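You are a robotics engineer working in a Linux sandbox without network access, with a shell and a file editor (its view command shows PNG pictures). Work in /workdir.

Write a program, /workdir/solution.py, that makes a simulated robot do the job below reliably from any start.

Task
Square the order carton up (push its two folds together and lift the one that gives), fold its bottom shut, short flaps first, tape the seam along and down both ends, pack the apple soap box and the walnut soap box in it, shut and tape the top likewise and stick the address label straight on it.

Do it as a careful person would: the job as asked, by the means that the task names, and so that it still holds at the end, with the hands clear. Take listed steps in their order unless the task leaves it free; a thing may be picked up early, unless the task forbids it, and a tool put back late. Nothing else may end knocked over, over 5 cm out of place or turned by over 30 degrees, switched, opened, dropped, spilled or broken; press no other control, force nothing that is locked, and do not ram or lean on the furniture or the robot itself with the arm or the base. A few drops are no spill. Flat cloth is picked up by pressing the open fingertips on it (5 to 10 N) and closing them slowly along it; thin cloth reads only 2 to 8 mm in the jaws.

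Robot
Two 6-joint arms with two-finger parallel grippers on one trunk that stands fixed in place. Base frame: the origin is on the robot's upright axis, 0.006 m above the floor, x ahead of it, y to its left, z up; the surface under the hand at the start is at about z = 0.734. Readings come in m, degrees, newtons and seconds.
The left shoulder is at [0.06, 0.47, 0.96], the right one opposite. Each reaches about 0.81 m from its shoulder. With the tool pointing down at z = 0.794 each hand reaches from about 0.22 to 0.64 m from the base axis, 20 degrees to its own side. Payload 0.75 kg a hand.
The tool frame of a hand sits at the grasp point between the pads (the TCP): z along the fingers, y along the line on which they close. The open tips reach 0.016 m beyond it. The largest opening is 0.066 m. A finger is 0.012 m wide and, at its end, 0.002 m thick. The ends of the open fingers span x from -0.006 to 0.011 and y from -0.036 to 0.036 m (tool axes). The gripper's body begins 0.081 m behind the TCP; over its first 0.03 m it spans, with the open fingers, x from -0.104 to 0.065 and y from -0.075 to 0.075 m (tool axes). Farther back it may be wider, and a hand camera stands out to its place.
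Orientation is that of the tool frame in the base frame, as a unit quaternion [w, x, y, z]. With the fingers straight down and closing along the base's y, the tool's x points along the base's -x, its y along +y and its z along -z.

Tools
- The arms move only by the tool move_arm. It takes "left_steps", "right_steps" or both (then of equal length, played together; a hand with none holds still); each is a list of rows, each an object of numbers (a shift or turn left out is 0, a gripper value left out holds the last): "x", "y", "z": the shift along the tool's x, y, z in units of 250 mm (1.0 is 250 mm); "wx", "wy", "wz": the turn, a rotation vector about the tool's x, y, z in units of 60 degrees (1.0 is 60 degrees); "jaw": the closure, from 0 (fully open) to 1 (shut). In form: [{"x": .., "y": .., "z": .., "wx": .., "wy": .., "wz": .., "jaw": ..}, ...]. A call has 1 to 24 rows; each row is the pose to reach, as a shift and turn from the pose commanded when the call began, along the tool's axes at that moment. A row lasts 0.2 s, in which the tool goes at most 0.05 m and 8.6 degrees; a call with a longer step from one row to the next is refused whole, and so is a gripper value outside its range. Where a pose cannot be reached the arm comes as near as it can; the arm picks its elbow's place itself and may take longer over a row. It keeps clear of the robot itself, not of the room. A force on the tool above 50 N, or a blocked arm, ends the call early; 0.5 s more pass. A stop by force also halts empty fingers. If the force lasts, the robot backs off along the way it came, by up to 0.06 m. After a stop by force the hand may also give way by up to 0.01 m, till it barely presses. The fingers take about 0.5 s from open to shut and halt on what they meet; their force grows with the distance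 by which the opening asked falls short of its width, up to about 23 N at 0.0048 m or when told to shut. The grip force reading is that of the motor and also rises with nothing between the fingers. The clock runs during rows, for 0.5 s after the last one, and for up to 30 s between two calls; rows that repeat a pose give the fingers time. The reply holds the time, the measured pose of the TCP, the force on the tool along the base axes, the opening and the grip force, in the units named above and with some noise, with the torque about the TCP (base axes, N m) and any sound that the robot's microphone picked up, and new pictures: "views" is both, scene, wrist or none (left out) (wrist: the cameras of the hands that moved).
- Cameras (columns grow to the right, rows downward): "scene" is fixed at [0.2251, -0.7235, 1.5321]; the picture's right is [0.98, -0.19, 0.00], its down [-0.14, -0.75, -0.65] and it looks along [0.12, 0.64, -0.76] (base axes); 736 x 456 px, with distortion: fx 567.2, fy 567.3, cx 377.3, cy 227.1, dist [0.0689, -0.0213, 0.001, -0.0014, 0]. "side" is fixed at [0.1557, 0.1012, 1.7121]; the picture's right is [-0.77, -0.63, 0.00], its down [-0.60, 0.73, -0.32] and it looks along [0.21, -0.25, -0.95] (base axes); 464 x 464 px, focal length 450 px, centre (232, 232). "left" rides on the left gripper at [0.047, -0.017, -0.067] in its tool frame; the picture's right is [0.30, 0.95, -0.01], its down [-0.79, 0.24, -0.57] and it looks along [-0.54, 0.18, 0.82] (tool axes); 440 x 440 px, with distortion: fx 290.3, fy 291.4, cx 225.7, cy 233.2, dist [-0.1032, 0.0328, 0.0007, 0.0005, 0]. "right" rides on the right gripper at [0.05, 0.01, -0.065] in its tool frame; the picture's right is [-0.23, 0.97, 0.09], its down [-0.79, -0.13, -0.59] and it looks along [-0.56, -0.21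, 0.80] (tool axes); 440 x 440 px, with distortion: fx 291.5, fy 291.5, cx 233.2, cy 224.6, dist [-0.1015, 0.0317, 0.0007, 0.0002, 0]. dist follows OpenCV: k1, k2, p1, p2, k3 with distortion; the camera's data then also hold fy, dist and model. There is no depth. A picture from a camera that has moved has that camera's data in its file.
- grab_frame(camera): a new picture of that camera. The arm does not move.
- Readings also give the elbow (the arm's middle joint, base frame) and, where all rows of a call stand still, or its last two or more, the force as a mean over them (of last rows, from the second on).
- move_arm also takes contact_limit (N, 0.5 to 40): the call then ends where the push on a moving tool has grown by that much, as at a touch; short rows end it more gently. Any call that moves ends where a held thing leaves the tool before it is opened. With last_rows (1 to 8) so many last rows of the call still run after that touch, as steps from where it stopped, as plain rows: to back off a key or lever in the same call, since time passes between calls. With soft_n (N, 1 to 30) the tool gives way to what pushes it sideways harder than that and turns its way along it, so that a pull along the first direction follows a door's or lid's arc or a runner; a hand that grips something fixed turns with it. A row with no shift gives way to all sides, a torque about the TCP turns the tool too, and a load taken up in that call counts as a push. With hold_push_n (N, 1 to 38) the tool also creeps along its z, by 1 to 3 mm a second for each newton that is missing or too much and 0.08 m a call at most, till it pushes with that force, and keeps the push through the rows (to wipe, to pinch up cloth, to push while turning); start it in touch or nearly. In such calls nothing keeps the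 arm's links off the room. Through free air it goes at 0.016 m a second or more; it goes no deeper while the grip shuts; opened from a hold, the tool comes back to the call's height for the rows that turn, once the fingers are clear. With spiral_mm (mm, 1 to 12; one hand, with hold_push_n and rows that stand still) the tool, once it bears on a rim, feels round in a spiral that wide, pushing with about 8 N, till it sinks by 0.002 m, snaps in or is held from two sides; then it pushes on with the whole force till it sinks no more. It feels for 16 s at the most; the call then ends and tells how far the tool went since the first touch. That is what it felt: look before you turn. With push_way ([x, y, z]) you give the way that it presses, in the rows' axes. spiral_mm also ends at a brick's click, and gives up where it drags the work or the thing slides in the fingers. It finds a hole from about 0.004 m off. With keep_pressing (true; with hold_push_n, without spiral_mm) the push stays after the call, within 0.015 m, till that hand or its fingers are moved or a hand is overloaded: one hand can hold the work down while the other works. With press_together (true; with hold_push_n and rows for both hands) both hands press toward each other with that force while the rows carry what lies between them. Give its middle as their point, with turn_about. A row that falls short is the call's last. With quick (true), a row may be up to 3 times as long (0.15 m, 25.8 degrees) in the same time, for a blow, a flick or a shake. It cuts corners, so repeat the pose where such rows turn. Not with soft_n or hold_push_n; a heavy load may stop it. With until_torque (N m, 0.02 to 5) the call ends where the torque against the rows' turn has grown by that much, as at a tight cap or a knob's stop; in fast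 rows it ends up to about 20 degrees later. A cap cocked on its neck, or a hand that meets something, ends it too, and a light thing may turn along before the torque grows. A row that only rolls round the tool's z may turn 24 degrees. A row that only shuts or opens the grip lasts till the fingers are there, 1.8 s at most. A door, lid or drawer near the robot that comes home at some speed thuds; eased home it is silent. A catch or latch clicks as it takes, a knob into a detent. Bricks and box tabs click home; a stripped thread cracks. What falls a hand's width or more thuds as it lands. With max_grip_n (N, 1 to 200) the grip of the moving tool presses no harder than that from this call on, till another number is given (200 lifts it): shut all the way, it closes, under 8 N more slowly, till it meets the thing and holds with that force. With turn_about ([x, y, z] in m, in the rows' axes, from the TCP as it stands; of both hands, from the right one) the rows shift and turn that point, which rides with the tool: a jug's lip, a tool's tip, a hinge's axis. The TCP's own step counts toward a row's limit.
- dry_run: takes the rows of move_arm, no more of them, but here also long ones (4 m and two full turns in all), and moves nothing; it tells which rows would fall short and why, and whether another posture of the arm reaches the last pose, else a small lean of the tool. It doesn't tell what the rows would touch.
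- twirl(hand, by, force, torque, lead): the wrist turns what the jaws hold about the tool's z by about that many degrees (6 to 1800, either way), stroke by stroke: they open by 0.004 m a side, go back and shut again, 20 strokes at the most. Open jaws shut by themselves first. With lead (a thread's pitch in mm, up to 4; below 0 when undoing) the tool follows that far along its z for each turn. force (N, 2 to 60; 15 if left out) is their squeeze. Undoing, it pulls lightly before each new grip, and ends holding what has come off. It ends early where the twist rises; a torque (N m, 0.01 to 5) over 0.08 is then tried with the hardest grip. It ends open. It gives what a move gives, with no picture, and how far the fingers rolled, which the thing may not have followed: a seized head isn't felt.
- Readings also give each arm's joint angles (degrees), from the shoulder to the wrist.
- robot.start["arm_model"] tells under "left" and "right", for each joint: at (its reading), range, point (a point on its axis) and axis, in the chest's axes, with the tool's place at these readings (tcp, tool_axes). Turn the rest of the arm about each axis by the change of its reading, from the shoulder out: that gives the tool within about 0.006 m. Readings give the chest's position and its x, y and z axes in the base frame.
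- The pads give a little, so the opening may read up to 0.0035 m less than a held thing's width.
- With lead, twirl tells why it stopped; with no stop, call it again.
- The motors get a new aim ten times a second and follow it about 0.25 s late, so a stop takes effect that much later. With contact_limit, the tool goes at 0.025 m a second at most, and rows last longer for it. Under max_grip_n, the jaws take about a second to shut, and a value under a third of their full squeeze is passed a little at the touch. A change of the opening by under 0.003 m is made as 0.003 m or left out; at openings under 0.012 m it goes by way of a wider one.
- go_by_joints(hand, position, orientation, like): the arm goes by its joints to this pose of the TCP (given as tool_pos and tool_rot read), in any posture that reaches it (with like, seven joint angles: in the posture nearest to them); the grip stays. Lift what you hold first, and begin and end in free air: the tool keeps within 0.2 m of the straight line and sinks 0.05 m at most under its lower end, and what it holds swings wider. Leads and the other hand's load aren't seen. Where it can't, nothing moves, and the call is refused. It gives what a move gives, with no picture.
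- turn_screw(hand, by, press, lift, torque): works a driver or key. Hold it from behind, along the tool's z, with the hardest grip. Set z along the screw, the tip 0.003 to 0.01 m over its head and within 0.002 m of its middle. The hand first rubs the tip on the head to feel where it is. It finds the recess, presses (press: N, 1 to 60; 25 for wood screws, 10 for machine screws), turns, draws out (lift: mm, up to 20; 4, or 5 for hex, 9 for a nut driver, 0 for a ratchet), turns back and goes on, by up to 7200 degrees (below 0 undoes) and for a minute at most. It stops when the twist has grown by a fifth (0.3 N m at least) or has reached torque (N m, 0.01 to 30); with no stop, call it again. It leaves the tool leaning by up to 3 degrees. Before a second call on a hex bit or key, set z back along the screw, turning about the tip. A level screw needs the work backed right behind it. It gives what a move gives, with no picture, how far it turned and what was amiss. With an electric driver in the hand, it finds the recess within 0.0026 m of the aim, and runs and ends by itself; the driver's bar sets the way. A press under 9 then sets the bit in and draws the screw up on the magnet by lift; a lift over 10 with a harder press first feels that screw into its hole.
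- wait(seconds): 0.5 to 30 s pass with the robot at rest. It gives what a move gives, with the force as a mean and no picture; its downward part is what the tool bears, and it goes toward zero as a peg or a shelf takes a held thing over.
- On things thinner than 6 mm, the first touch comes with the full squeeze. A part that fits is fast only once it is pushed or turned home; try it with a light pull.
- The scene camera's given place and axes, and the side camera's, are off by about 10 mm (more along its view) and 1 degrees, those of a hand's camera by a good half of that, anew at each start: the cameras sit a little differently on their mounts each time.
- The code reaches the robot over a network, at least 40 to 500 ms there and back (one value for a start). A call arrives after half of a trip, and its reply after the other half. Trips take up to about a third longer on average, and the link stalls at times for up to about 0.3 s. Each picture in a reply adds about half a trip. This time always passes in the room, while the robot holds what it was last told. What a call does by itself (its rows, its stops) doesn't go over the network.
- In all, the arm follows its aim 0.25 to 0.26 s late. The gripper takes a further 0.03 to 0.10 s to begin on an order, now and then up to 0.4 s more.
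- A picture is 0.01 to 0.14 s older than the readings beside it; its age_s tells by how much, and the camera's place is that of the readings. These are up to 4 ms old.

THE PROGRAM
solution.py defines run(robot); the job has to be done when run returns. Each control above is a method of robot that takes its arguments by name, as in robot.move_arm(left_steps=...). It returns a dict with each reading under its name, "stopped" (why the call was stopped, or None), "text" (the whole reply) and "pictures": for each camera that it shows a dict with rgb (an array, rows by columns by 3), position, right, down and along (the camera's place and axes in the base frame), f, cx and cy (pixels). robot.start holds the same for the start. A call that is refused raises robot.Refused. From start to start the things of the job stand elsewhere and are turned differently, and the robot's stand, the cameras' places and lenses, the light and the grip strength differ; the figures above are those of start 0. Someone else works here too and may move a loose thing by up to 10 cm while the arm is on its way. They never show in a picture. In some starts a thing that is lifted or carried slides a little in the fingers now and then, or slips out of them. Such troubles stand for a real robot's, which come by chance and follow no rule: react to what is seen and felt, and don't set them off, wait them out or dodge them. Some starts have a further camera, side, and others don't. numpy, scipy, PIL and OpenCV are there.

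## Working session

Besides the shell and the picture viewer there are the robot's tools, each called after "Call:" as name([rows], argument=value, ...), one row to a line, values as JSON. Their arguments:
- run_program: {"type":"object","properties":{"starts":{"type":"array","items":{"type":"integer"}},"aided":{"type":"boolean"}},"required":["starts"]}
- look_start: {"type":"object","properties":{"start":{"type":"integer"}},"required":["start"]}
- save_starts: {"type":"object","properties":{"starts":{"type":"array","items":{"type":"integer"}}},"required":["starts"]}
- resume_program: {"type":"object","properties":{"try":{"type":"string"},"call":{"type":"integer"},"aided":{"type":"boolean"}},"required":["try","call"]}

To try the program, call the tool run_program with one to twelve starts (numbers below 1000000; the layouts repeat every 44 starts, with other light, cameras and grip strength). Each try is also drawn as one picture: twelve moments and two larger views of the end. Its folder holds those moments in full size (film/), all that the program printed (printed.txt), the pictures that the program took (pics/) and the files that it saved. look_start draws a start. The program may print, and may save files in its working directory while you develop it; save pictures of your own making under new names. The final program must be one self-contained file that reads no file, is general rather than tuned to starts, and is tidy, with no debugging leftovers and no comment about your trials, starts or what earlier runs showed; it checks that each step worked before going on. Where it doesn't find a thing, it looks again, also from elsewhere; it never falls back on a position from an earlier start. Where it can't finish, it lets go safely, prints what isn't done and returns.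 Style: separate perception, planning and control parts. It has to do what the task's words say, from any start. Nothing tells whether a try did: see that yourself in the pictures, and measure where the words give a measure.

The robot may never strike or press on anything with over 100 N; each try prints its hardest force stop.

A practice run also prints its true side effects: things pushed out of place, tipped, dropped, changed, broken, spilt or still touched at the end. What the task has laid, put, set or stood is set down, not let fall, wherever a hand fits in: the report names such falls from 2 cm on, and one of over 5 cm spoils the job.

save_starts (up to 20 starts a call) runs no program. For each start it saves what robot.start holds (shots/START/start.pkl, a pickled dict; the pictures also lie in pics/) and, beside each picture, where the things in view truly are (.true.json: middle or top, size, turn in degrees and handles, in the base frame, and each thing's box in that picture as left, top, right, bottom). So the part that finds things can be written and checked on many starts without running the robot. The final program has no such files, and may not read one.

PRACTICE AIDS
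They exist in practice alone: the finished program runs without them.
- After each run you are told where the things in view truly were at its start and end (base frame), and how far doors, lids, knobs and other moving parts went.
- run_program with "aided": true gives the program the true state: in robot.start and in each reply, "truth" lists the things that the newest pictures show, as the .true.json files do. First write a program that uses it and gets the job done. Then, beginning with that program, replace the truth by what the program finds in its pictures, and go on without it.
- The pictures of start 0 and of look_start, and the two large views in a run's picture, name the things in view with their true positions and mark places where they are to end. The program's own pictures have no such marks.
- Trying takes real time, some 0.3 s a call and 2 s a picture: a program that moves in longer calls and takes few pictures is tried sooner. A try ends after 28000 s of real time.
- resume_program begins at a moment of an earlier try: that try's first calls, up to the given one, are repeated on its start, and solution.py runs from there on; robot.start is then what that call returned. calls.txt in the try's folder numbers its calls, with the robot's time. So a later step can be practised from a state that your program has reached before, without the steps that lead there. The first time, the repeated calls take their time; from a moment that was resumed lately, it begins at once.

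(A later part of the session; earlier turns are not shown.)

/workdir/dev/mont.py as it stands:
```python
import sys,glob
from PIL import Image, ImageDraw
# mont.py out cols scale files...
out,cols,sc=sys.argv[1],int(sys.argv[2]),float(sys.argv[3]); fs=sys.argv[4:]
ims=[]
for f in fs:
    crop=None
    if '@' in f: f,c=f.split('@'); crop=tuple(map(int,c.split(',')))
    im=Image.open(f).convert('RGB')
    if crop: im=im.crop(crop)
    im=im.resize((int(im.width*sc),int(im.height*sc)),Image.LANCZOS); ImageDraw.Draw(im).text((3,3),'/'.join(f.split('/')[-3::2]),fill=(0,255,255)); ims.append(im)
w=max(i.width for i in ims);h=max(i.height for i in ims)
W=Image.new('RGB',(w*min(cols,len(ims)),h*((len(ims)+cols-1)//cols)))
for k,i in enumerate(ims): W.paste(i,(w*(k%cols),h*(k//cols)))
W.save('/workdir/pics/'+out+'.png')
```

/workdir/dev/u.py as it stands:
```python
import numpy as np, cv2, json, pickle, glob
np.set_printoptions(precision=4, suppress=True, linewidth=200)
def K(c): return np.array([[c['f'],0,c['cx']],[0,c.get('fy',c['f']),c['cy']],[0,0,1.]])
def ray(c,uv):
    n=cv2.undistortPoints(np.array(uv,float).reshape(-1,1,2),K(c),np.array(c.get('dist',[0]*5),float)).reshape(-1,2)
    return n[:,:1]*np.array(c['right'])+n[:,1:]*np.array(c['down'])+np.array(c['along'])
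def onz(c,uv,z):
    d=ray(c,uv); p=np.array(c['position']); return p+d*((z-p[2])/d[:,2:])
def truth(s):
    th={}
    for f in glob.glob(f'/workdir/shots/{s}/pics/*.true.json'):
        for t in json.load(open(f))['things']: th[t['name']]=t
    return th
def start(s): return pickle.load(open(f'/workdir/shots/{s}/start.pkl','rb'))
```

View /workdir/pics/a.png

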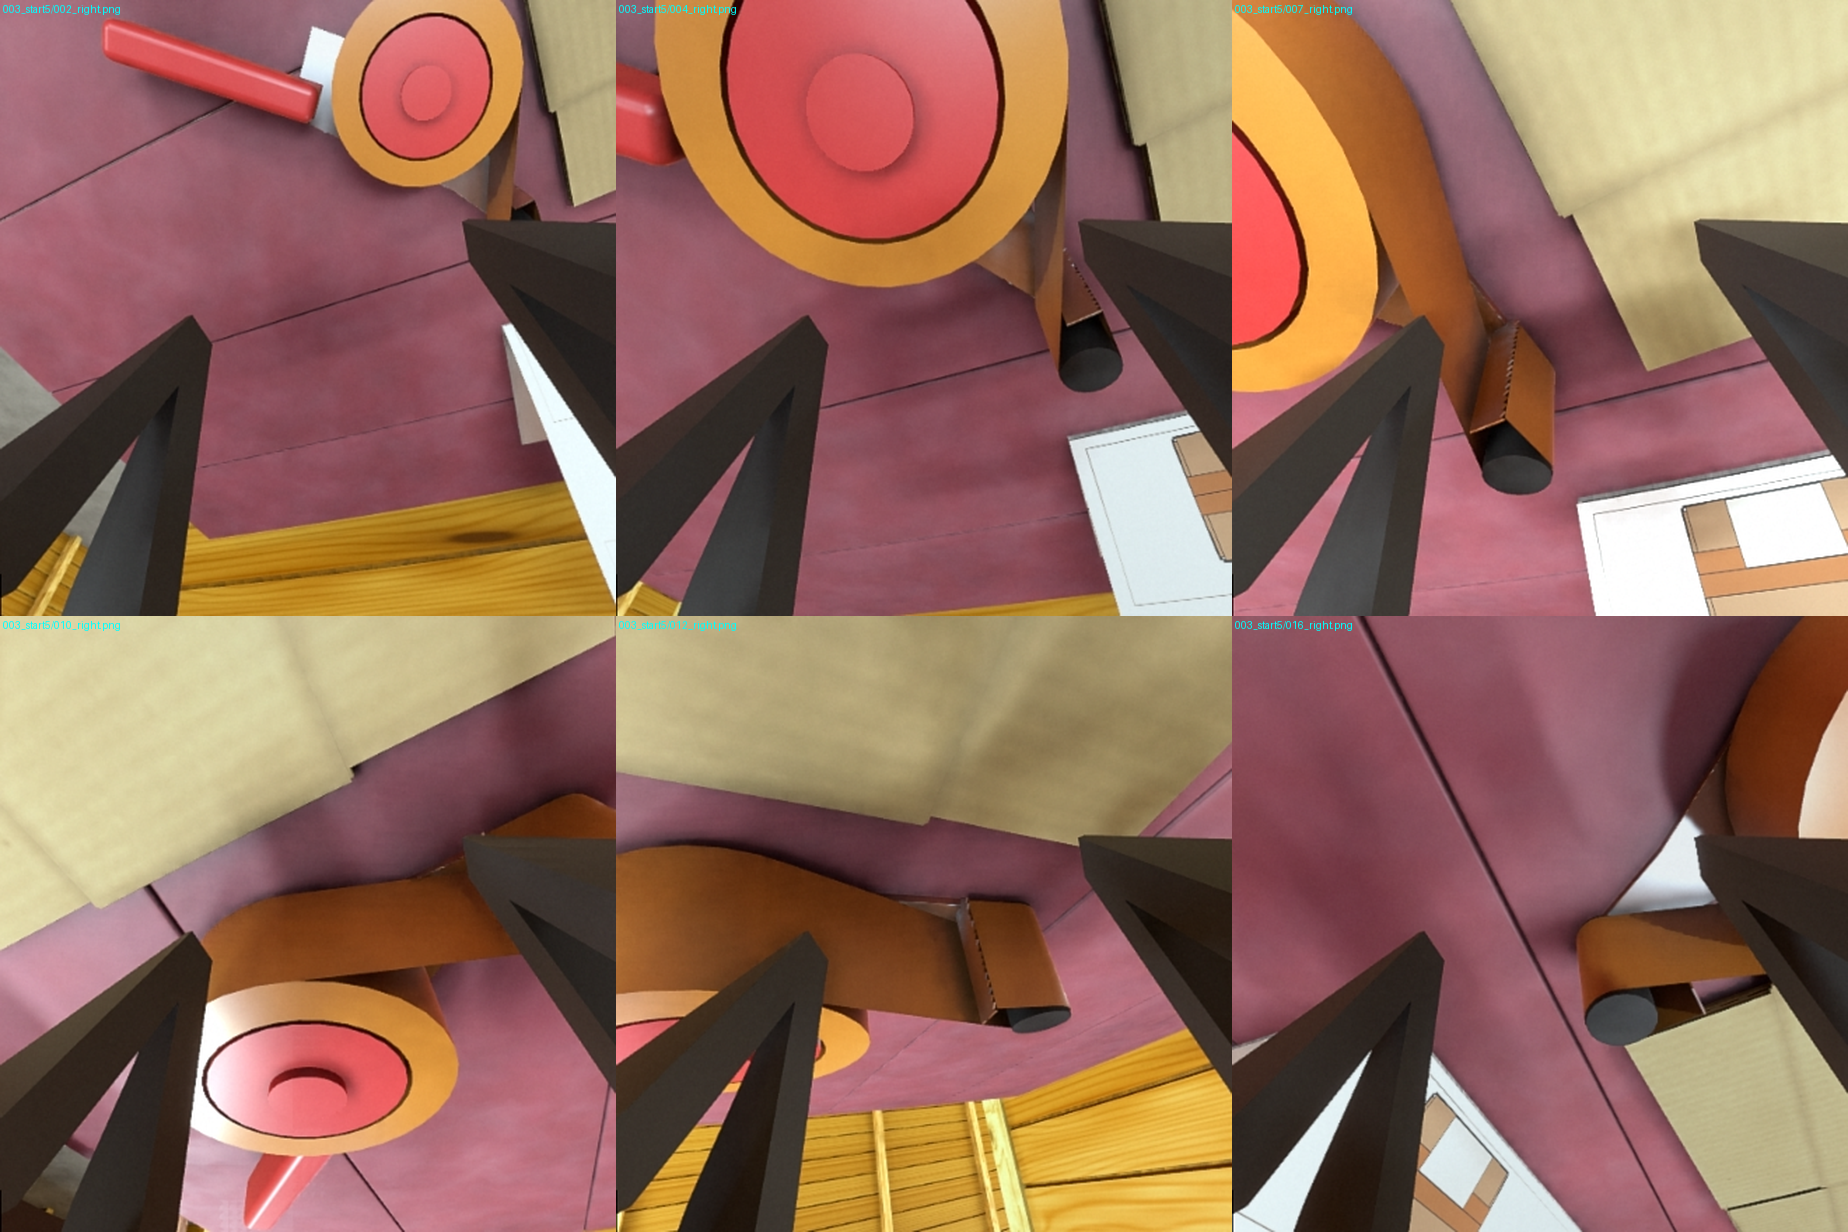

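View /workdir/pics/b.png

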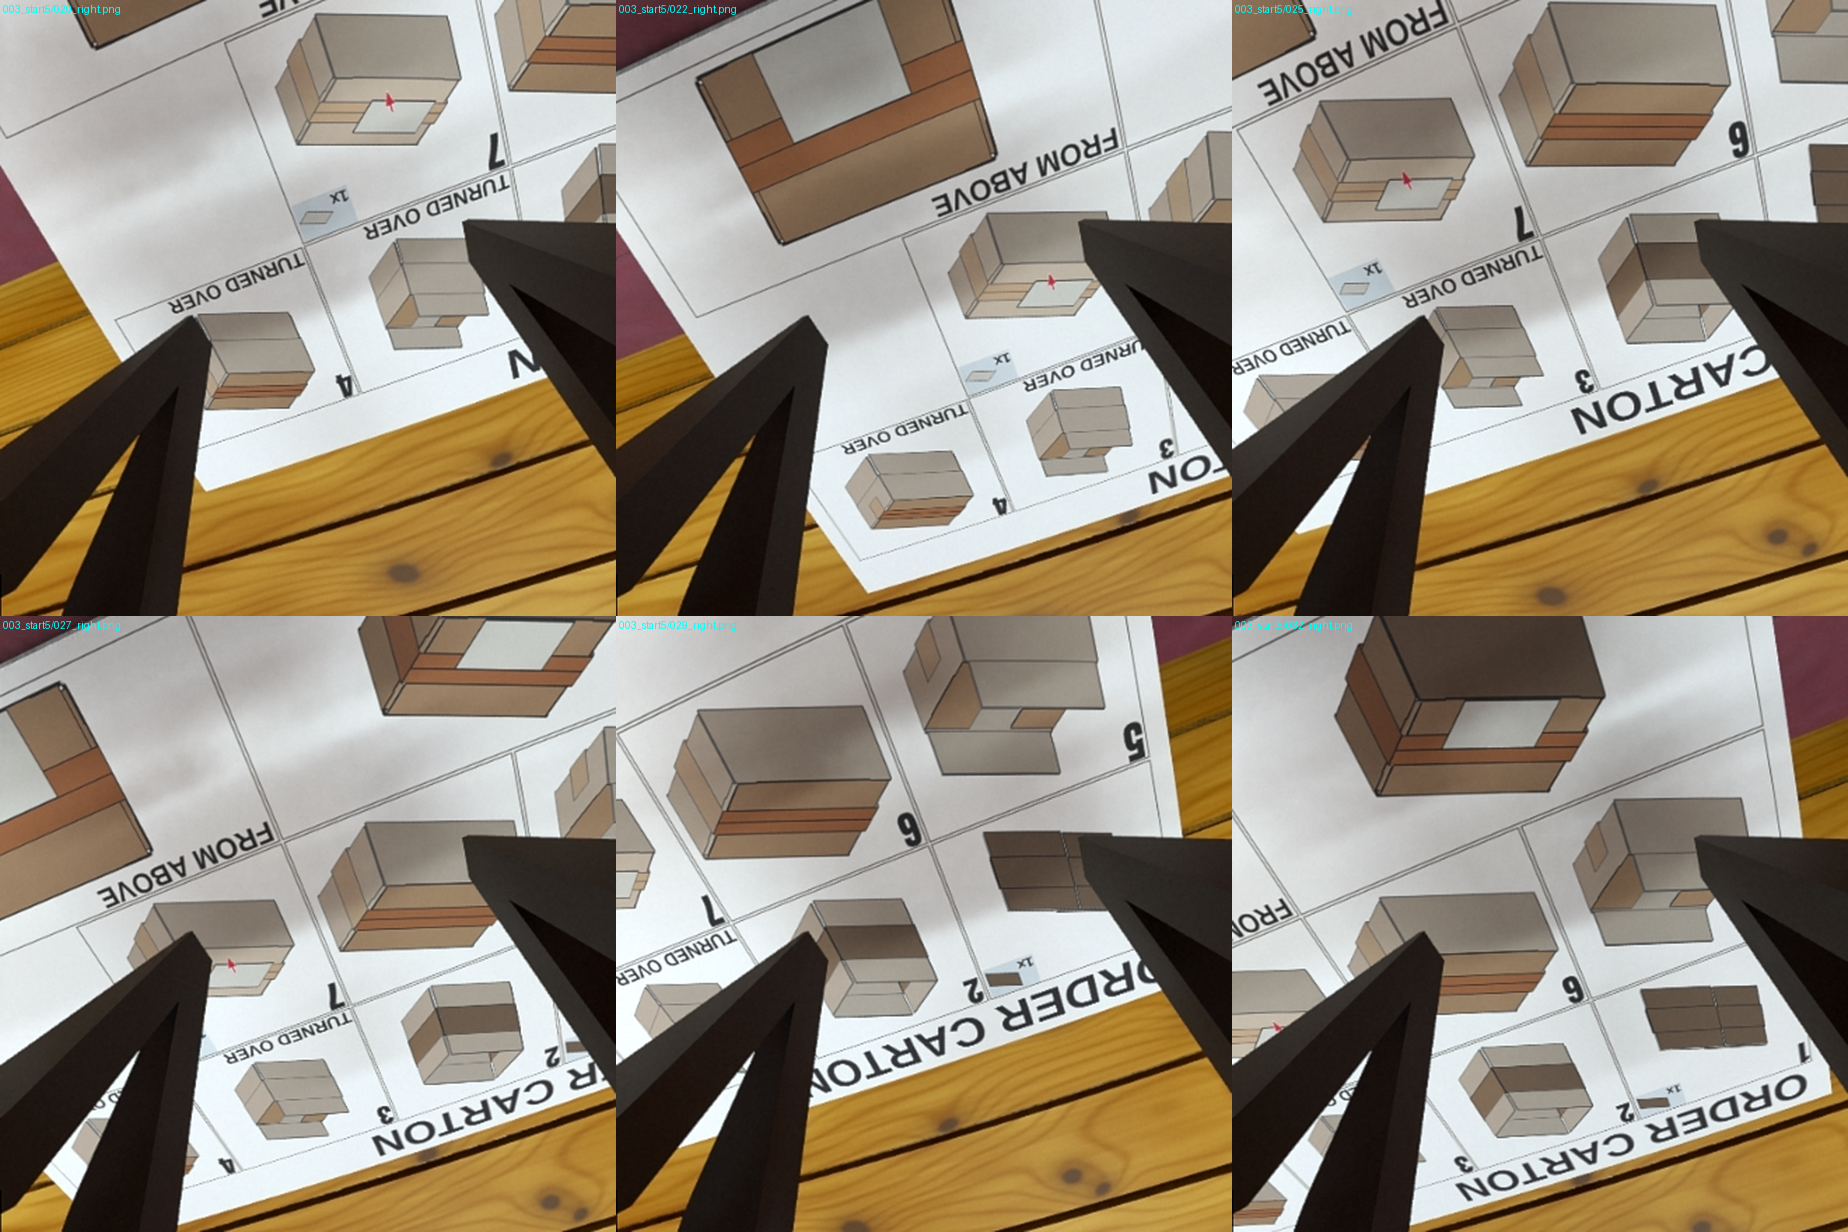

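```bash
cd /workdir
cat > dev/base1.py <<'EOF'
import numpy as np, pickle, time, json
from scipy.spatial.transform import Rotation as Rot
np.set_printoptions(precision=4, suppress=True, linewidth=200)
UP=np.array([0,0,1.])
def unit(v):
    v=np.asarray(v,float); return v/np.linalg.norm(v)
def q2R(q): return Rot.from_quat([q[1],q[2],q[3],q[0]]).as_matrix()
def R2q(R):
    q=Rot.from_matrix(R).as_quat(); return [float(q[3]),float(q[0]),float(q[1]),float(q[2])]
def frame(z,y):
    z=unit(z); y=np.asarray(y,float); y=unit(y-z*(y@z)); return np.column_stack([np.cross(y,z),y,z])
def rot(axis,deg): return Rot.from_rotvec(unit(axis)*np.radians(deg)).as_matrix()
class Ctl:
    def __init__(s,robot):
        s.r=robot; s.last=robot.start; s.log=[]
        s.cmd={h:s.pose(h) for h in('left','right')}
        s.T={}; s.note(robot.start)
    def note(s,r):
        s.seen=set()
        for t in r.get('truth') or []:
            n=t['name'].replace('order carton ',''); s.T[n]=t; s.seen.add(n)
    def pose(s,h): return np.array(s.last[h+'_tool_pos']),q2R(s.last[h+'_tool_rot'])
    def rep(s,hs,tag=''):
        for h in hs:
            pm,Rm=s.pose(h); p,R=s.cmd[h]
            print(tag,h[0],'at',pm.round(3),'err',((pm-p)*1e3).round(0),np.degrees(Rot.from_matrix(Rm@R.T).as_rotvec()).round(1),'F',s.last[h+'_wrist_force'],'gap',s.last[h+'_finger_gap'],'t',s.last['clock'],s.last['stopped'] or '',[ (k,v) for k,v in s.last.items() if 'sound' in k or 'heard' in k] or '')
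    def joints(s,h,p,R):
        s.last=s.r.go_by_joints(hand=h,position=[float(x) for x in p],orientation=R2q(R)); s.cmd[h]=(np.array(p,float),R); s.rep([h],'J')
    def move(s,left=None,right=None,jaw={},step=0.04,turn=8,quiet=False,**kw):
        W={h:(w if isinstance(w,list) else [w]) for h,w in(('left',left),('right',right)) if w is not None}
        path={h:[] for h in W}; cur=dict(s.cmd)
        for i in range(max(len(w) for w in W.values())):
            tg={h:w[min(i,len(w)-1)] for h,w in W.items()}
            tg={h:(np.array(p,float),cur[h][1] if R is None else R) for h,(p,R) in tg.items()}
            rv={h:Rot.from_matrix(cur[h][1].T@tg[h][1]).as_rotvec() for h in W}
            n=int(max(max(1,np.ceil(np.linalg.norm(tg[h][0]-cur[h][0])/step),np.ceil(np.degrees(np.linalg.norm(rv[h]))/turn)) for h in W))
            for h in W:
                p0,R0=cur[h]; path[h]+=[(p0+(tg[h][0]-p0)*k/n,R0@Rot.from_rotvec(rv[h]*k/n).as_matrix()) for k in range(1,n+1)]; cur[h]=tg[h]
        N=len(next(iter(path.values())))
        for i in range(0,N,24):
            a={}
            for h in W:
                p0,A=s.cmd[h]; rows=[]
                for q,Q in path[h][i:i+24]:
                    d=A.T@(q-p0)/.25; w=np.degrees(Rot.from_matrix(A.T@Q).as_rotvec())/60
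                    row=dict(zip(('x','y','z','wx','wy','wz'),map(float,[*d,*w])))
                    if h in jaw: row['jaw']=float(jaw[h])
                    rows.append(row)
                a[h+'_steps']=rows; s.cmd[h]=(q,Q)
            s.last=s.r.move_arm(**a,**kw)
            if s.last['stopped']:
                for h in W: s.cmd[h]=s.pose(h)
                break
        if not quiet or s.last['stopped']: s.rep(W)
        return s.last
    def grip(s,h,j,n=3,**kw): return s.move(**{h:[s.cmd[h]]*n},jaw={h:j},**kw)
    def look(s,*cams):
        seen=set()
        for c in cams:
            r=s.r.grab_frame(camera=c); s.note(r); seen|=s.seen
            s.log.append(dict(cam=c,pic=r['pictures'][c],truth=r.get('truth'),read={k:v for k,v in s.last.items() if k not in('pictures','text','truth')},cmd=dict(s.cmd)))
        s.seen=seen
    def angles(s,tag=''):
        print('  >>',tag,' '.join(''.join(w[0] for w in n.replace('back','K').split())+'=%g'%s.T[n]['now'] for n in sorted(s.seen) if 'now' in s.T[n]),
              *[(n[:12],s.T[n]['centre'],s.T[n]['yaw'],s.T[n]['tilt']) for n in('order carton','red tape gun') if n in s.seen])
    def save(s): pickle.dump(s.log,open('log.pkl','wb'))
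EOF
cat dev/base1.py > solution.py; cat >> solution.py <<'EOF'
def run(robot):
    c=Ctl(robot); T=c.T['order carton']
    zt=T['foot_top_z'][0]; a=np.radians(T['yaw']+90)
    ex=np.array([np.cos(a),np.sin(a),0]); ey=np.cross(UP,ex); o=np.array([*T['centre'][:2],zt])
    P=lambda x,y,z:o+ex*x+ey*y+UP*z
    RL=frame(-UP-ey*0.35,ey); RR=frame(-UP+ey*0.9,ey)
    tip=lambda p,R:(p-R[:,2]*0.016,R)
    c.move(left=c.cmd['left'],right=c.cmd['right'],jaw={'left':1,'right':1})
    c.joints('left',*tip(P(0,0.125,0.12),RL)); c.joints('right',*tip(P(0,-0.285,0.12),RR))
    c.look('left','right')
    c.move(left=tip(P(0,0.125,0.02),RL),right=tip(P(0,-0.285,0.02),RR))
    c.look('left','right')
    for z in (0.012,0.006,0.0,-0.006):
        c.move(left=tip(P(0,0.125,z),RL),right=tip(P(0,-0.285,z),RR),step=0.003)
    c.move(right=tip(P(0,-0.285,-0.001),RR),step=0.003)
    c.look('left','right','scene');c.angles()
    c.move(right=tip(P(0,-0.24,0.0),RR),step=0.005)
    c.look('left','right','scene');c.angles()
    arc=lambda d,r=0.135:tip(P(0,-0.11+0.012-r*np.cos(np.radians(d)),r*np.sin(np.radians(d))),RR)
    c.move(right=[arc(d) for d in(5,10,20)],step=0.008)
    c.look('right','scene');c.angles(20)
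    cur=20
    for d in (50,20,90,50,115,60):
        c.move(right=[arc(x) for x in np.linspace(cur,d,8)[1:]],step=0.02); cur=d
        c.look('scene');c.angles(d)
    robot.wait(seconds=10); c.look('scene','side');c.angles('wait')
    c.save()
EOF
```

```text
(no output)
```

Call:
run_program(starts=[3], aided=true)

```text
start 3: the program ran to its end; ended at 44 s after 38 calls; force stops 0; side effects: none; picture: runs/004_start3/film.png
truly, at the start (base frame, m): order carton middle [0.403, -0.085, 0.739], turned -82.0 degrees; apple soap box middle [0.366, 0.352, 0.752], turned -157.0 degrees; order carton inside top [0.359, -0.091, 0.816], turned -82.0 degrees; walnut soap box middle [0.364, 0.217, 0.752], turned 119.0 degrees; address label middle [0.533, 0.14, 0.813], turned -75.0 degrees; order carton left bottom flap middle [0.314, -0.062, 0.746], turned to 0.0 degrees (shut 90.0, open 0.0); order carton left wall middle [0.398, -0.05, 0.746], turned to 2.0 degrees (shut 90.0, open 0.0); order carton front bottom flap middle [0.316, -0.098, 0.739], turned to 0.0 degrees (shut 90.0, open 0.0); order carton left top flap middle [0.482, -0.038, 0.746], turned to 0.0 degrees (shut 90.0, open 0.0); order carton front top flap middle [0.491, -0.072, 0.739], turned to 0.0 degrees (shut 90.0, open 0.0); order carton back bottom flap middle [0.337, -0.246, 0.748], turned to 0.0 degrees (shut 90.0, open 0.0); order carton back wall middle [0.425, -0.233, 0.748], turned to 178.0 degrees (shut 90.0, open 0.0); label feeder middle [0.558, 0.146, 0.775], turned -75.0 degrees; order carton right bottom flap middle [0.346, -0.28, 0.742], turned to -0.0 degrees (shut 90.0, open 0.0); order carton right wall middle [0.43, -0.268, 0.742], turned to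 2.0 degrees (shut 90.0, open 0.0); order carton back top flap middle [0.513, -0.22, 0.748], turned to 0.0 degrees (shut 90.0, open 0.0)
truly, at the end (base frame, m): order carton middle [0.41, -0.066, 0.739], turned -78.0 degrees; apple soap box middle [0.366, 0.352, 0.752], turned -157.0 degrees; order carton inside top [0.366, -0.075, 0.816], turned -78.0 degrees; walnut soap box middle [0.364, 0.217, 0.752], turned 119.0 degrees; address label middle [0.533, 0.14, 0.813], turned -75.0 degrees; order carton left wall middle [0.402, -0.031, 0.746], turned to 2.0 degrees (shut 90.0, open 0.0); order carton left top flap middle [0.486, -0.014, 0.746], turned to 0.2 degrees (shut 90.0, open 0.0); order carton left bottom flap middle [0.319, -0.049, 0.746], turned to 0.2 degrees (shut 90.0, open 0.0); order carton back wall middle [0.441, -0.212, 0.748], turned to 178.0 degrees (shut 90.0, open 0.0); order carton front top flap middle [0.497, -0.047, 0.739], turned to 0.0 degrees (shut 90.0, open 0.0); order carton front bottom flap middle [0.323, -0.084, 0.739], turned to 0.0 degrees (shut 90.0, open 0.0); order carton back bottom flap middle [0.354, -0.231, 0.748], turned to 0.4 degrees (shut 90.0, open 0.0); order carton right top flap middle [0.531, -0.229, 0.742], turned to -0.1 degrees (shut 90.0, open 0.0); order carton back top flap middle [0.528, -0.194, 0.748], turned to 0.4 degrees (shut 90.0, open 0.0); label feeder middle [0.558, 0.146, 0.775], turned -75.0 degrees; red tape gun middle [0.504, -0.495, 0.766], turned 11.0 degrees
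truly, parts that move: order carton left bottom flap turns from 90 (shut) to 0 (open) degrees: 0 at the start, 0 to 0.2 on the way, 0.2 at the end; order carton left wall turns from 90 (shut) to 0 (open) degrees: 2 at the start, 2 to 2 on the way, 2 at the end; order carton front bottom flap turns from 90 (shut) to 0 (open) degrees: 0 at the start, 0 to 0 on the way, 0 at the end; order carton left top flap turns from 90 (shut) to 0 (open) degrees: 0 at the start, 0 to 0.2 on the way, 0.2 at the end; order carton front top flap turns from 90 (shut) to 0 (open) degrees: 0 at the start, 0 to 0 on the way, 0 at the end; order carton back bottom flap turns from 90 (shut) to 0 (open) degrees: 0 at the start, 0 to 0.4 on the way, 0.4 at the end; order carton back wall turns from 90 (shut) to 0 (open) degrees: 178 at the start, 178 to 178 on the way, 178 at the end; order carton right bottom flap turns from 90 (shut) to 0 (open) degrees: -0 at the start, -0.1 to -0 on the way, -0.1 at the end
 F [-8.0, 11.9, 21.1] gap 0.0 t 11.1  
 r at [ 0.438 -0.378  0.744] err [-6. -0.  2.] [ 0.3  1.2 -0.1] F [-9.6, -1.3, 16.1] gap 0.0 t 11.1  
 r at [ 0.438 -0.378  0.744] err [-6. -0. -3.] [ 0.2  1.3 -0.1] F [-5.1, -0.7, 8.8] gap 0.0 t 12.1  
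  >>  Ktf=0 Kw=178 fbf=0 ftf=0 lbf=0 ltf=0 lw=2 rbf=-0 rtf=-0 rw=2 ('order carton', [0.403, -0.085, 0.739], -82.0, 0) ('red tape gun', [0.504, -0.495, 0.766], 11.0, 0)
 r at [ 0.432 -0.331  0.746] err [-6.  2. -3.] [-0.1  0.8  0.9] F [-1.9, 0.2, 2.1] gap 0.0 t 15.0  
  >>  Kbf=0 Ktf=0 Kw=178 fbf=0 ftf=0 lbf=0 ltf=0 lw=2 rbf=-0 rtf=-0 rw=2 ('order carton', [0.401, -0.066, 0.739], -82.0, 0)
 r at [ 0.436 -0.327  0.783] err [ -0.  -9. -12.] [-0.4  1.2 -1. ] F [5.6, -2.6, -6.0] gap 0.0 t 17.4  
  >> 20 Kbf=0 Ktf=0 Kw=178 fbf=0 ftf=0 lbf=0 ltf=0 lw=2 rbf=-0 rtf=-0 rw=2 ('order carton', [0.403, -0.065, 0.75], -82.0, 6)
 r at [ 0.443 -0.315  0.841] err [ 13. -37. -12.] [-1.   0.7 -4.6] F [2.8, -14.4, -0.3] gap 0.0 t 19.6  
  >> 50 Kbf=0 Ktf=0 Kw=178 fbf=0 ftf=0 lbf=0 ltf=0 lw=2 rbf=-0 rtf=-0 rw=2 ('order carton', [0.405, -0.062, 0.768], -80.0, 15)
 r at [ 0.435 -0.326  0.791] err [-1. -8. -4.] [-0.5  0.5 -0.4] F [-0.8, -4.1, 2.2] gap 0.0 t 21.7  
  >> 20 Kbf=0 Ktf=0 Kw=178 fbf=0 ftf=0 lbf=0 ltf=0 lw=2 rbf=-0 rtf=-0 rw=2 ('order carton', [0.402, -0.065, 0.753], -82.0, 7)
 r at [ 0.454 -0.307  0.865] err [0. 0. 0.] [0. 0. 0.] F [1.5, 0.2, 1.6] gap 0.0 t 24.5 stopped in row 11 (right hand): the arm was blocked (hand on something outside); the commanded pose is now the measured one 
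  >> 90 Kbf=0 Ktf=0 Kw=178 fbf=0 ftf=0 lbf=0 ltf=0 lw=2 rbf=-0 rtf=-0 rw=2 ('order carton', [0.409, -0.06, 0.772], -78.0, 17)
 r at [ 0.431 -0.278  0.852] err [1. 0. 0.] [ 0.2 -0.  -0.5] F [1.5, 0.6, 1.6] gap 0.0 t 27.7  
  >> 50 Kbf=0.4 Ktf=0.4 Kw=178 fbf=0 ftf=0 lbf=0.2 ltf=0.2 lw=2 rbf=-0.1 rw=2 ('order carton', [0.41, -0.066, 0.739], -78.0, 0)
 r at [ 0.406 -0.139  0.868] err [-4. -2. -3.] [-0.3  0.9  0.2] F [-4.4, -3.3, 1.8] gap 0.0 t 31.2  
  >> 115 Kbf=0.4 Ktf=0.4 Kw=178 fbf=0 ftf=0 lbf=0.2 ltf=0.2 lw=2 rbf=-0.1 rtf=-0.1 rw=2 ('order carton', [0.41, -0.066, 0.739], -78.0, 0)
 r at [ 0.429 -0.258  0.866] err [ 1.  1. -0.] [ 0.1  0.2 -0.4] F [2.2, 1.1, -0.4] gap 0.0 t 33.3  
  >> 60 Kbf=0.4 Ktf=0.4 Kw=178 fbf=0 ftf=0 lbf=0.2 ltf=0.2 lw=2 rbf=-0.1 rtf=-0.1 rw=2 ('order carton', [0.41, -0.066, 0.739], -78.0, 0)
  >> wait Kbf=0.4 Ktf=0.4 Kw=178 fbf=0 ftf=0 lbf=0.2 ltf=0.2 lw=2 rbf=-0.1 rtf=-0.1 rw=2 ('order carton', [0.41, -0.066, 0.739], -78.0, 0)
```

```bash
cd /workdir; head -16 runs/004_start3/printed.txt; head -30 runs/004_start3/calls.txt | cut -c1-200; python3 dev/mont.py a 4 1.0 $(ls runs/004_start3/pics/*{left,right}.png | grep -v 000_ | tail -9 | head -9)
```

```text
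 l at [0.368 0.196 1.02 ] err [0. 0. 0.] [-0.  -0.1 -0. ] F [-0.7, 0.7, 0.3] gap 0.0 t 1.2  
 r at [ 0.344 -0.07   0.994] err [-1. -0.  0.] [-0.   0.1 -0. ] F [-0.4, -0.5, -0.4] gap 0.0 t 1.2  
J l at [0.383 0.047 0.868] err [-2.  3. -5.] [ 0.8  0.3 -0.3] F [-0.5, 0.8, 2.2] gap 0.0 t 2.8  
J r at [ 0.441 -0.378  0.858] err [ -3.  -0. -11.] [-0.   1.7  0.3] F [7.1, -1.0, -3.3] gap 0.0 t 4.7  
 l at [0.384 0.046 0.769] err [-0.  2. -3.] [ 0.7  0.4 -0. ] F [0.9, -1.0, 2.3] gap 0.0 t 6.2  
 r at [ 0.44  -0.378  0.767] err [-4. -0. -2.] [-0.2  0.7  0.1] F [-0.5, -0.8, 1.7] gap 0.0 t 6.2  
 l at [0.383 0.047 0.76 ] err [-2.  3. -4.] [ 0.6  0.5 -0. ] F [0.4, -0.4, 2.7] gap 0.0 t 7.6  
 r at [ 0.438 -0.378  0.758] err [-6.  0. -2.] [-0.   1.2  0.1] F [-4.6, 0.2, 3.3] gap 0.0 t 7.6  
 l at [0.383 0.048 0.752] err [-2.  4. -6.] [0.7 0.6 0. ] F [0.2, 1.6, 3.2] gap 0.0 t 8.8  
 r at [ 0.438 -0.378  0.752] err [-6.  0. -3.] [-0.   1.2  0.2] F [-3.6, -1.1, 3.5] gap 0.0 t 8.8  
 l at [0.383 0.047 0.75 ] err [-2.  3. -2.] [0.8 0.6 0.2] F [-3.4, 4.0, 8.7] gap 0.0 t 9.9  
 r at [ 0.438 -0.378  0.746] err [-7.  0. -3.] [-0.   1.2  0.1] F [-3.7, 0.7, 2.4] gap 0.0 t 9.9  
 l at [0.383 0.047 0.75 ] err [-1.  3.  4.] [0.5 0.7 0. ] F [-8.0, 11.9, 21.1] gap 0.0 t 11.1  
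 r at [ 0.438 -0.378  0.744] err [-6. -0.  2.] [ 0.3  1.2 -0.1] F [-9.6, -1.3, 16.1] gap 0.0 t 11.1  
 r at [ 0.438 -0.378  0.744] err [-6. -0. -3.] [ 0.2  1.3 -0.1] F [-5.1, -0.7, 8.8] gap 0.0 t 12.1  
  >>  Ktf=0 Kw=178 fbf=0 ftf=0 lbf=0 ltf=0 lw=2 rbf=-0 rtf=-0 rw=2 ('order carton', [0.403, -0.085, 0.739], -82.0, 0) ('red tape gun', [0.504, -0.495, 0.766], 11.0, 0)
1 1.2 s move_arm
2 2.8 s go_by_joints
3 4.7 s go_by_joints
4 4.8 s grab_frame
5 4.9 s grab_frame
6 6.2 s move_arm
7 6.2 s grab_frame
8 6.4 s grab_frame
9 7.6 s move_arm
10 8.8 s move_arm
11 9.9 s move_arm
12 11.1 s move_arm
13 12.1 s move_arm
14 12.2 s grab_frame
15 12.3 s grab_frame
16 12.4 s grab_frame
17 15.0 s move_arm
18 15.1 s grab_frame
19 15.3 s grab_frame
20 15.4 s grab_frame
21 17.4 s move_arm
22 17.5 s grab_frame
23 17.6 s grab_frame
24 19.6 s move_arm
25 19.7 s grab_frame
26 21.7 s move_arm
27 21.8 s grab_frame
28 24.5 s move_arm
29 24.7 s grab_frame
30 27.7 s move_arm
```

View /workdir/runs/004_start3/film.png

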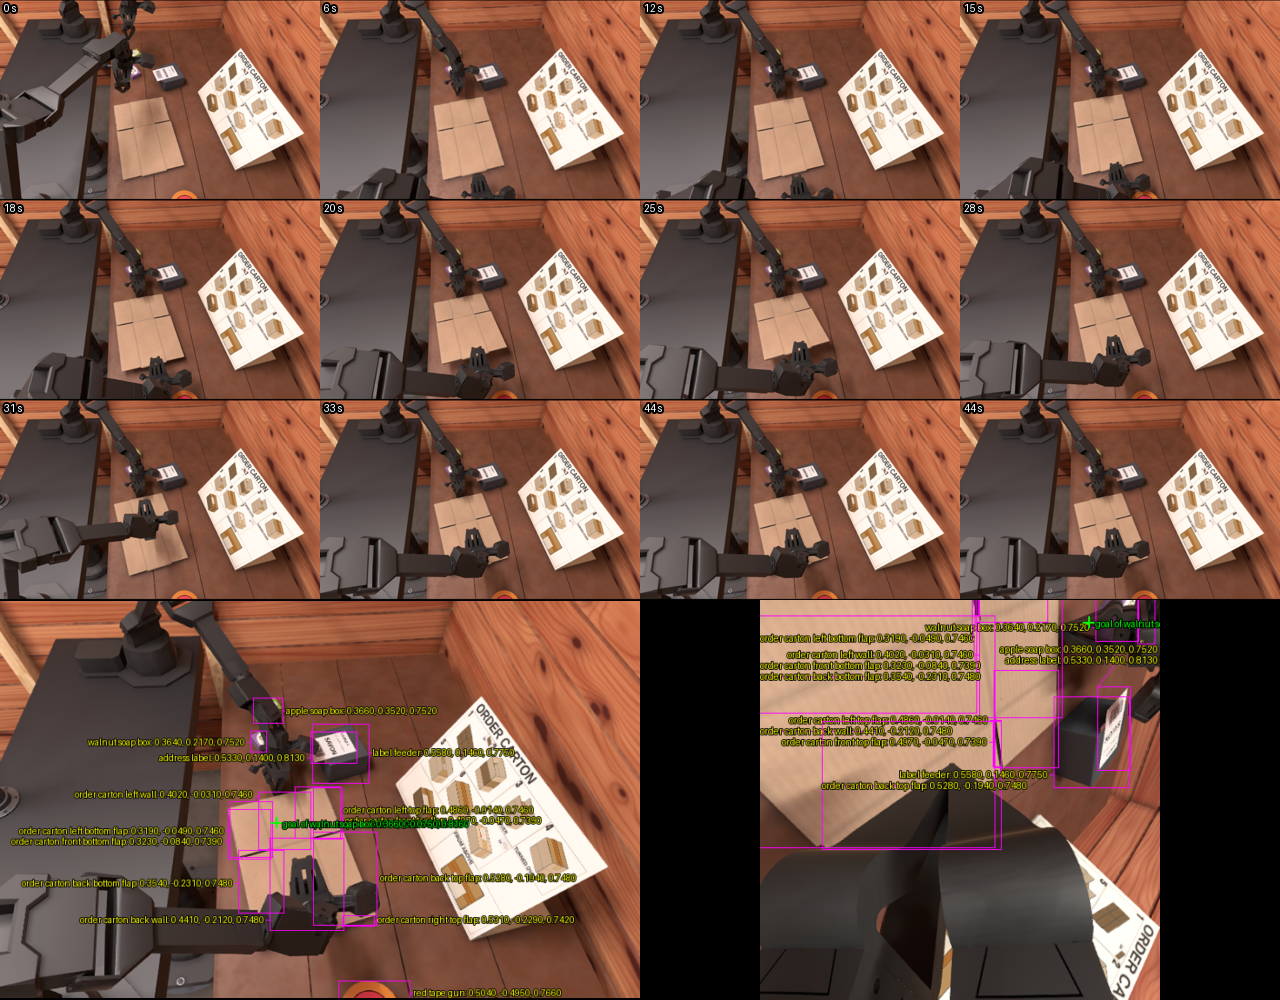

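View /workdir/pics/a.png

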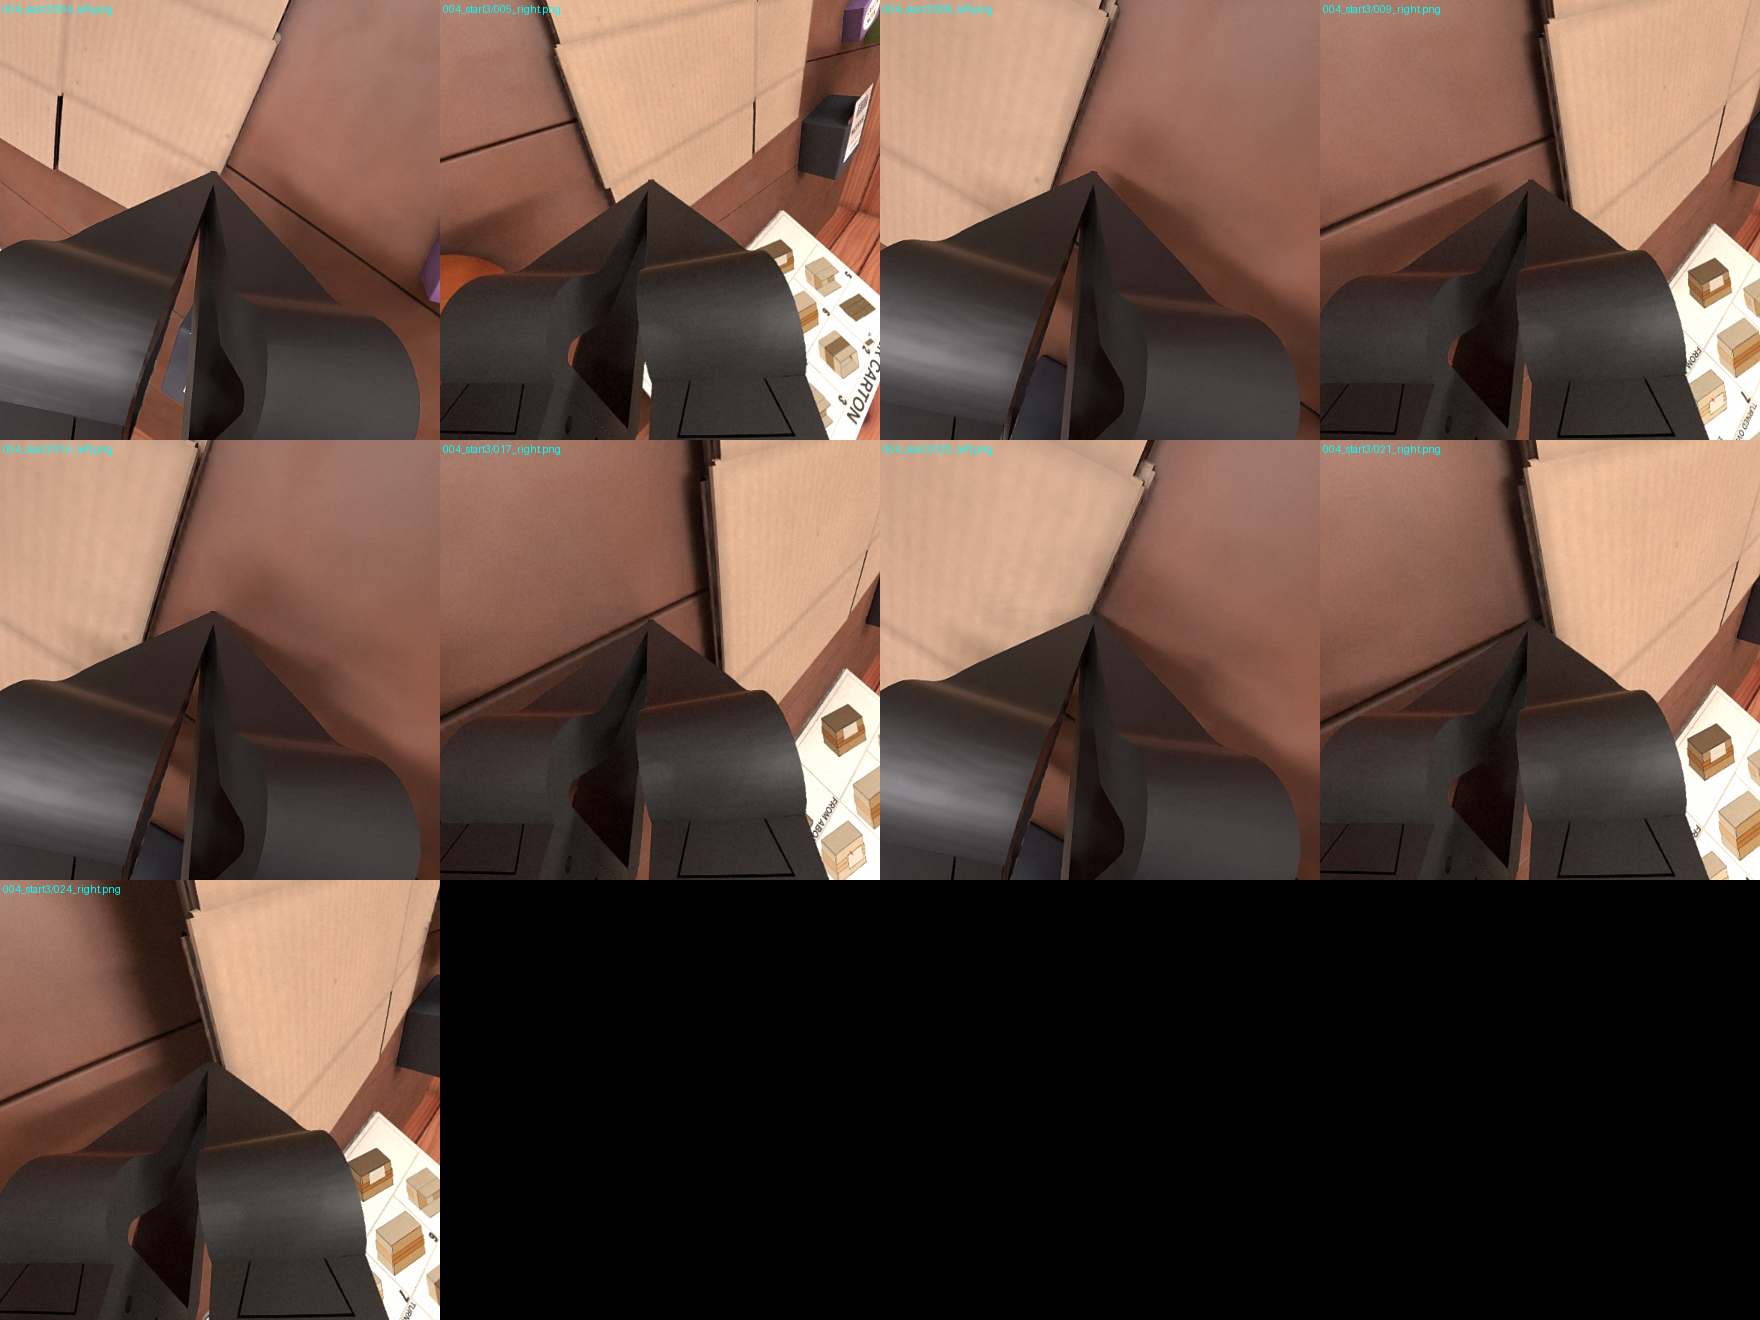

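```bash
cd /workdir; cat dev/base1.py > solution.py; cat >> solution.py <<'EOF'
def run(robot):
    c=Ctl(robot); T=c.T['order carton']
    zt=T['foot_top_z'][0]; a=np.radians(T['yaw']+90)
    ex=np.array([np.cos(a),np.sin(a),0]); ey=np.cross(UP,ex); o=np.array([*T['centre'][:2],zt])
    P=lambda x,y,z:o+ex*x+ey*y+UP*z
    RL=frame(-UP-ey*0.35,ey); RR=frame(-UP+ey*0.3,ey)
    tip=lambda p,R:(p-R[:,2]*0.016,R)
    c.move(left=c.cmd['left'],right=c.cmd['right'],jaw={'left':1,'right':1},quiet=True)
    c.joints('left',*tip(P(0,0.118,0.08),RL)); c.joints('right',*tip(P(0,-0.275,0.08),RR))
    c.move(left=tip(P(0,0.118,0.02),RL),right=tip(P(0,-0.275,0.02),RR),quiet=True)
    c.move(left=tip(P(0,0.118,-0.002),RL),right=tip(P(0,-0.275,-0.001),RR),step=0.004)
    c.move(right=tip(P(0,-0.245,0.001),RR),step=0.005)
    for y,z in((-.23,.002),(-.215,.003),(-.205,.004),(-.195,.005),(-.185,.006),(-.175,.008)):
        c.move(right=tip(P(0,y,z),RR),step=0.005); c.rep(['left'])
        c.look('scene');c.angles()
        if c.T['left wall']['now']>5: break
    arc=lambda d,r=0.135:tip(P(0,-0.11+0.012-r*np.cos(np.radians(d)),r*np.sin(np.radians(d))),RR)
    c.look('right','left')
    c.save()
EOF
```

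```text
(no output)
```

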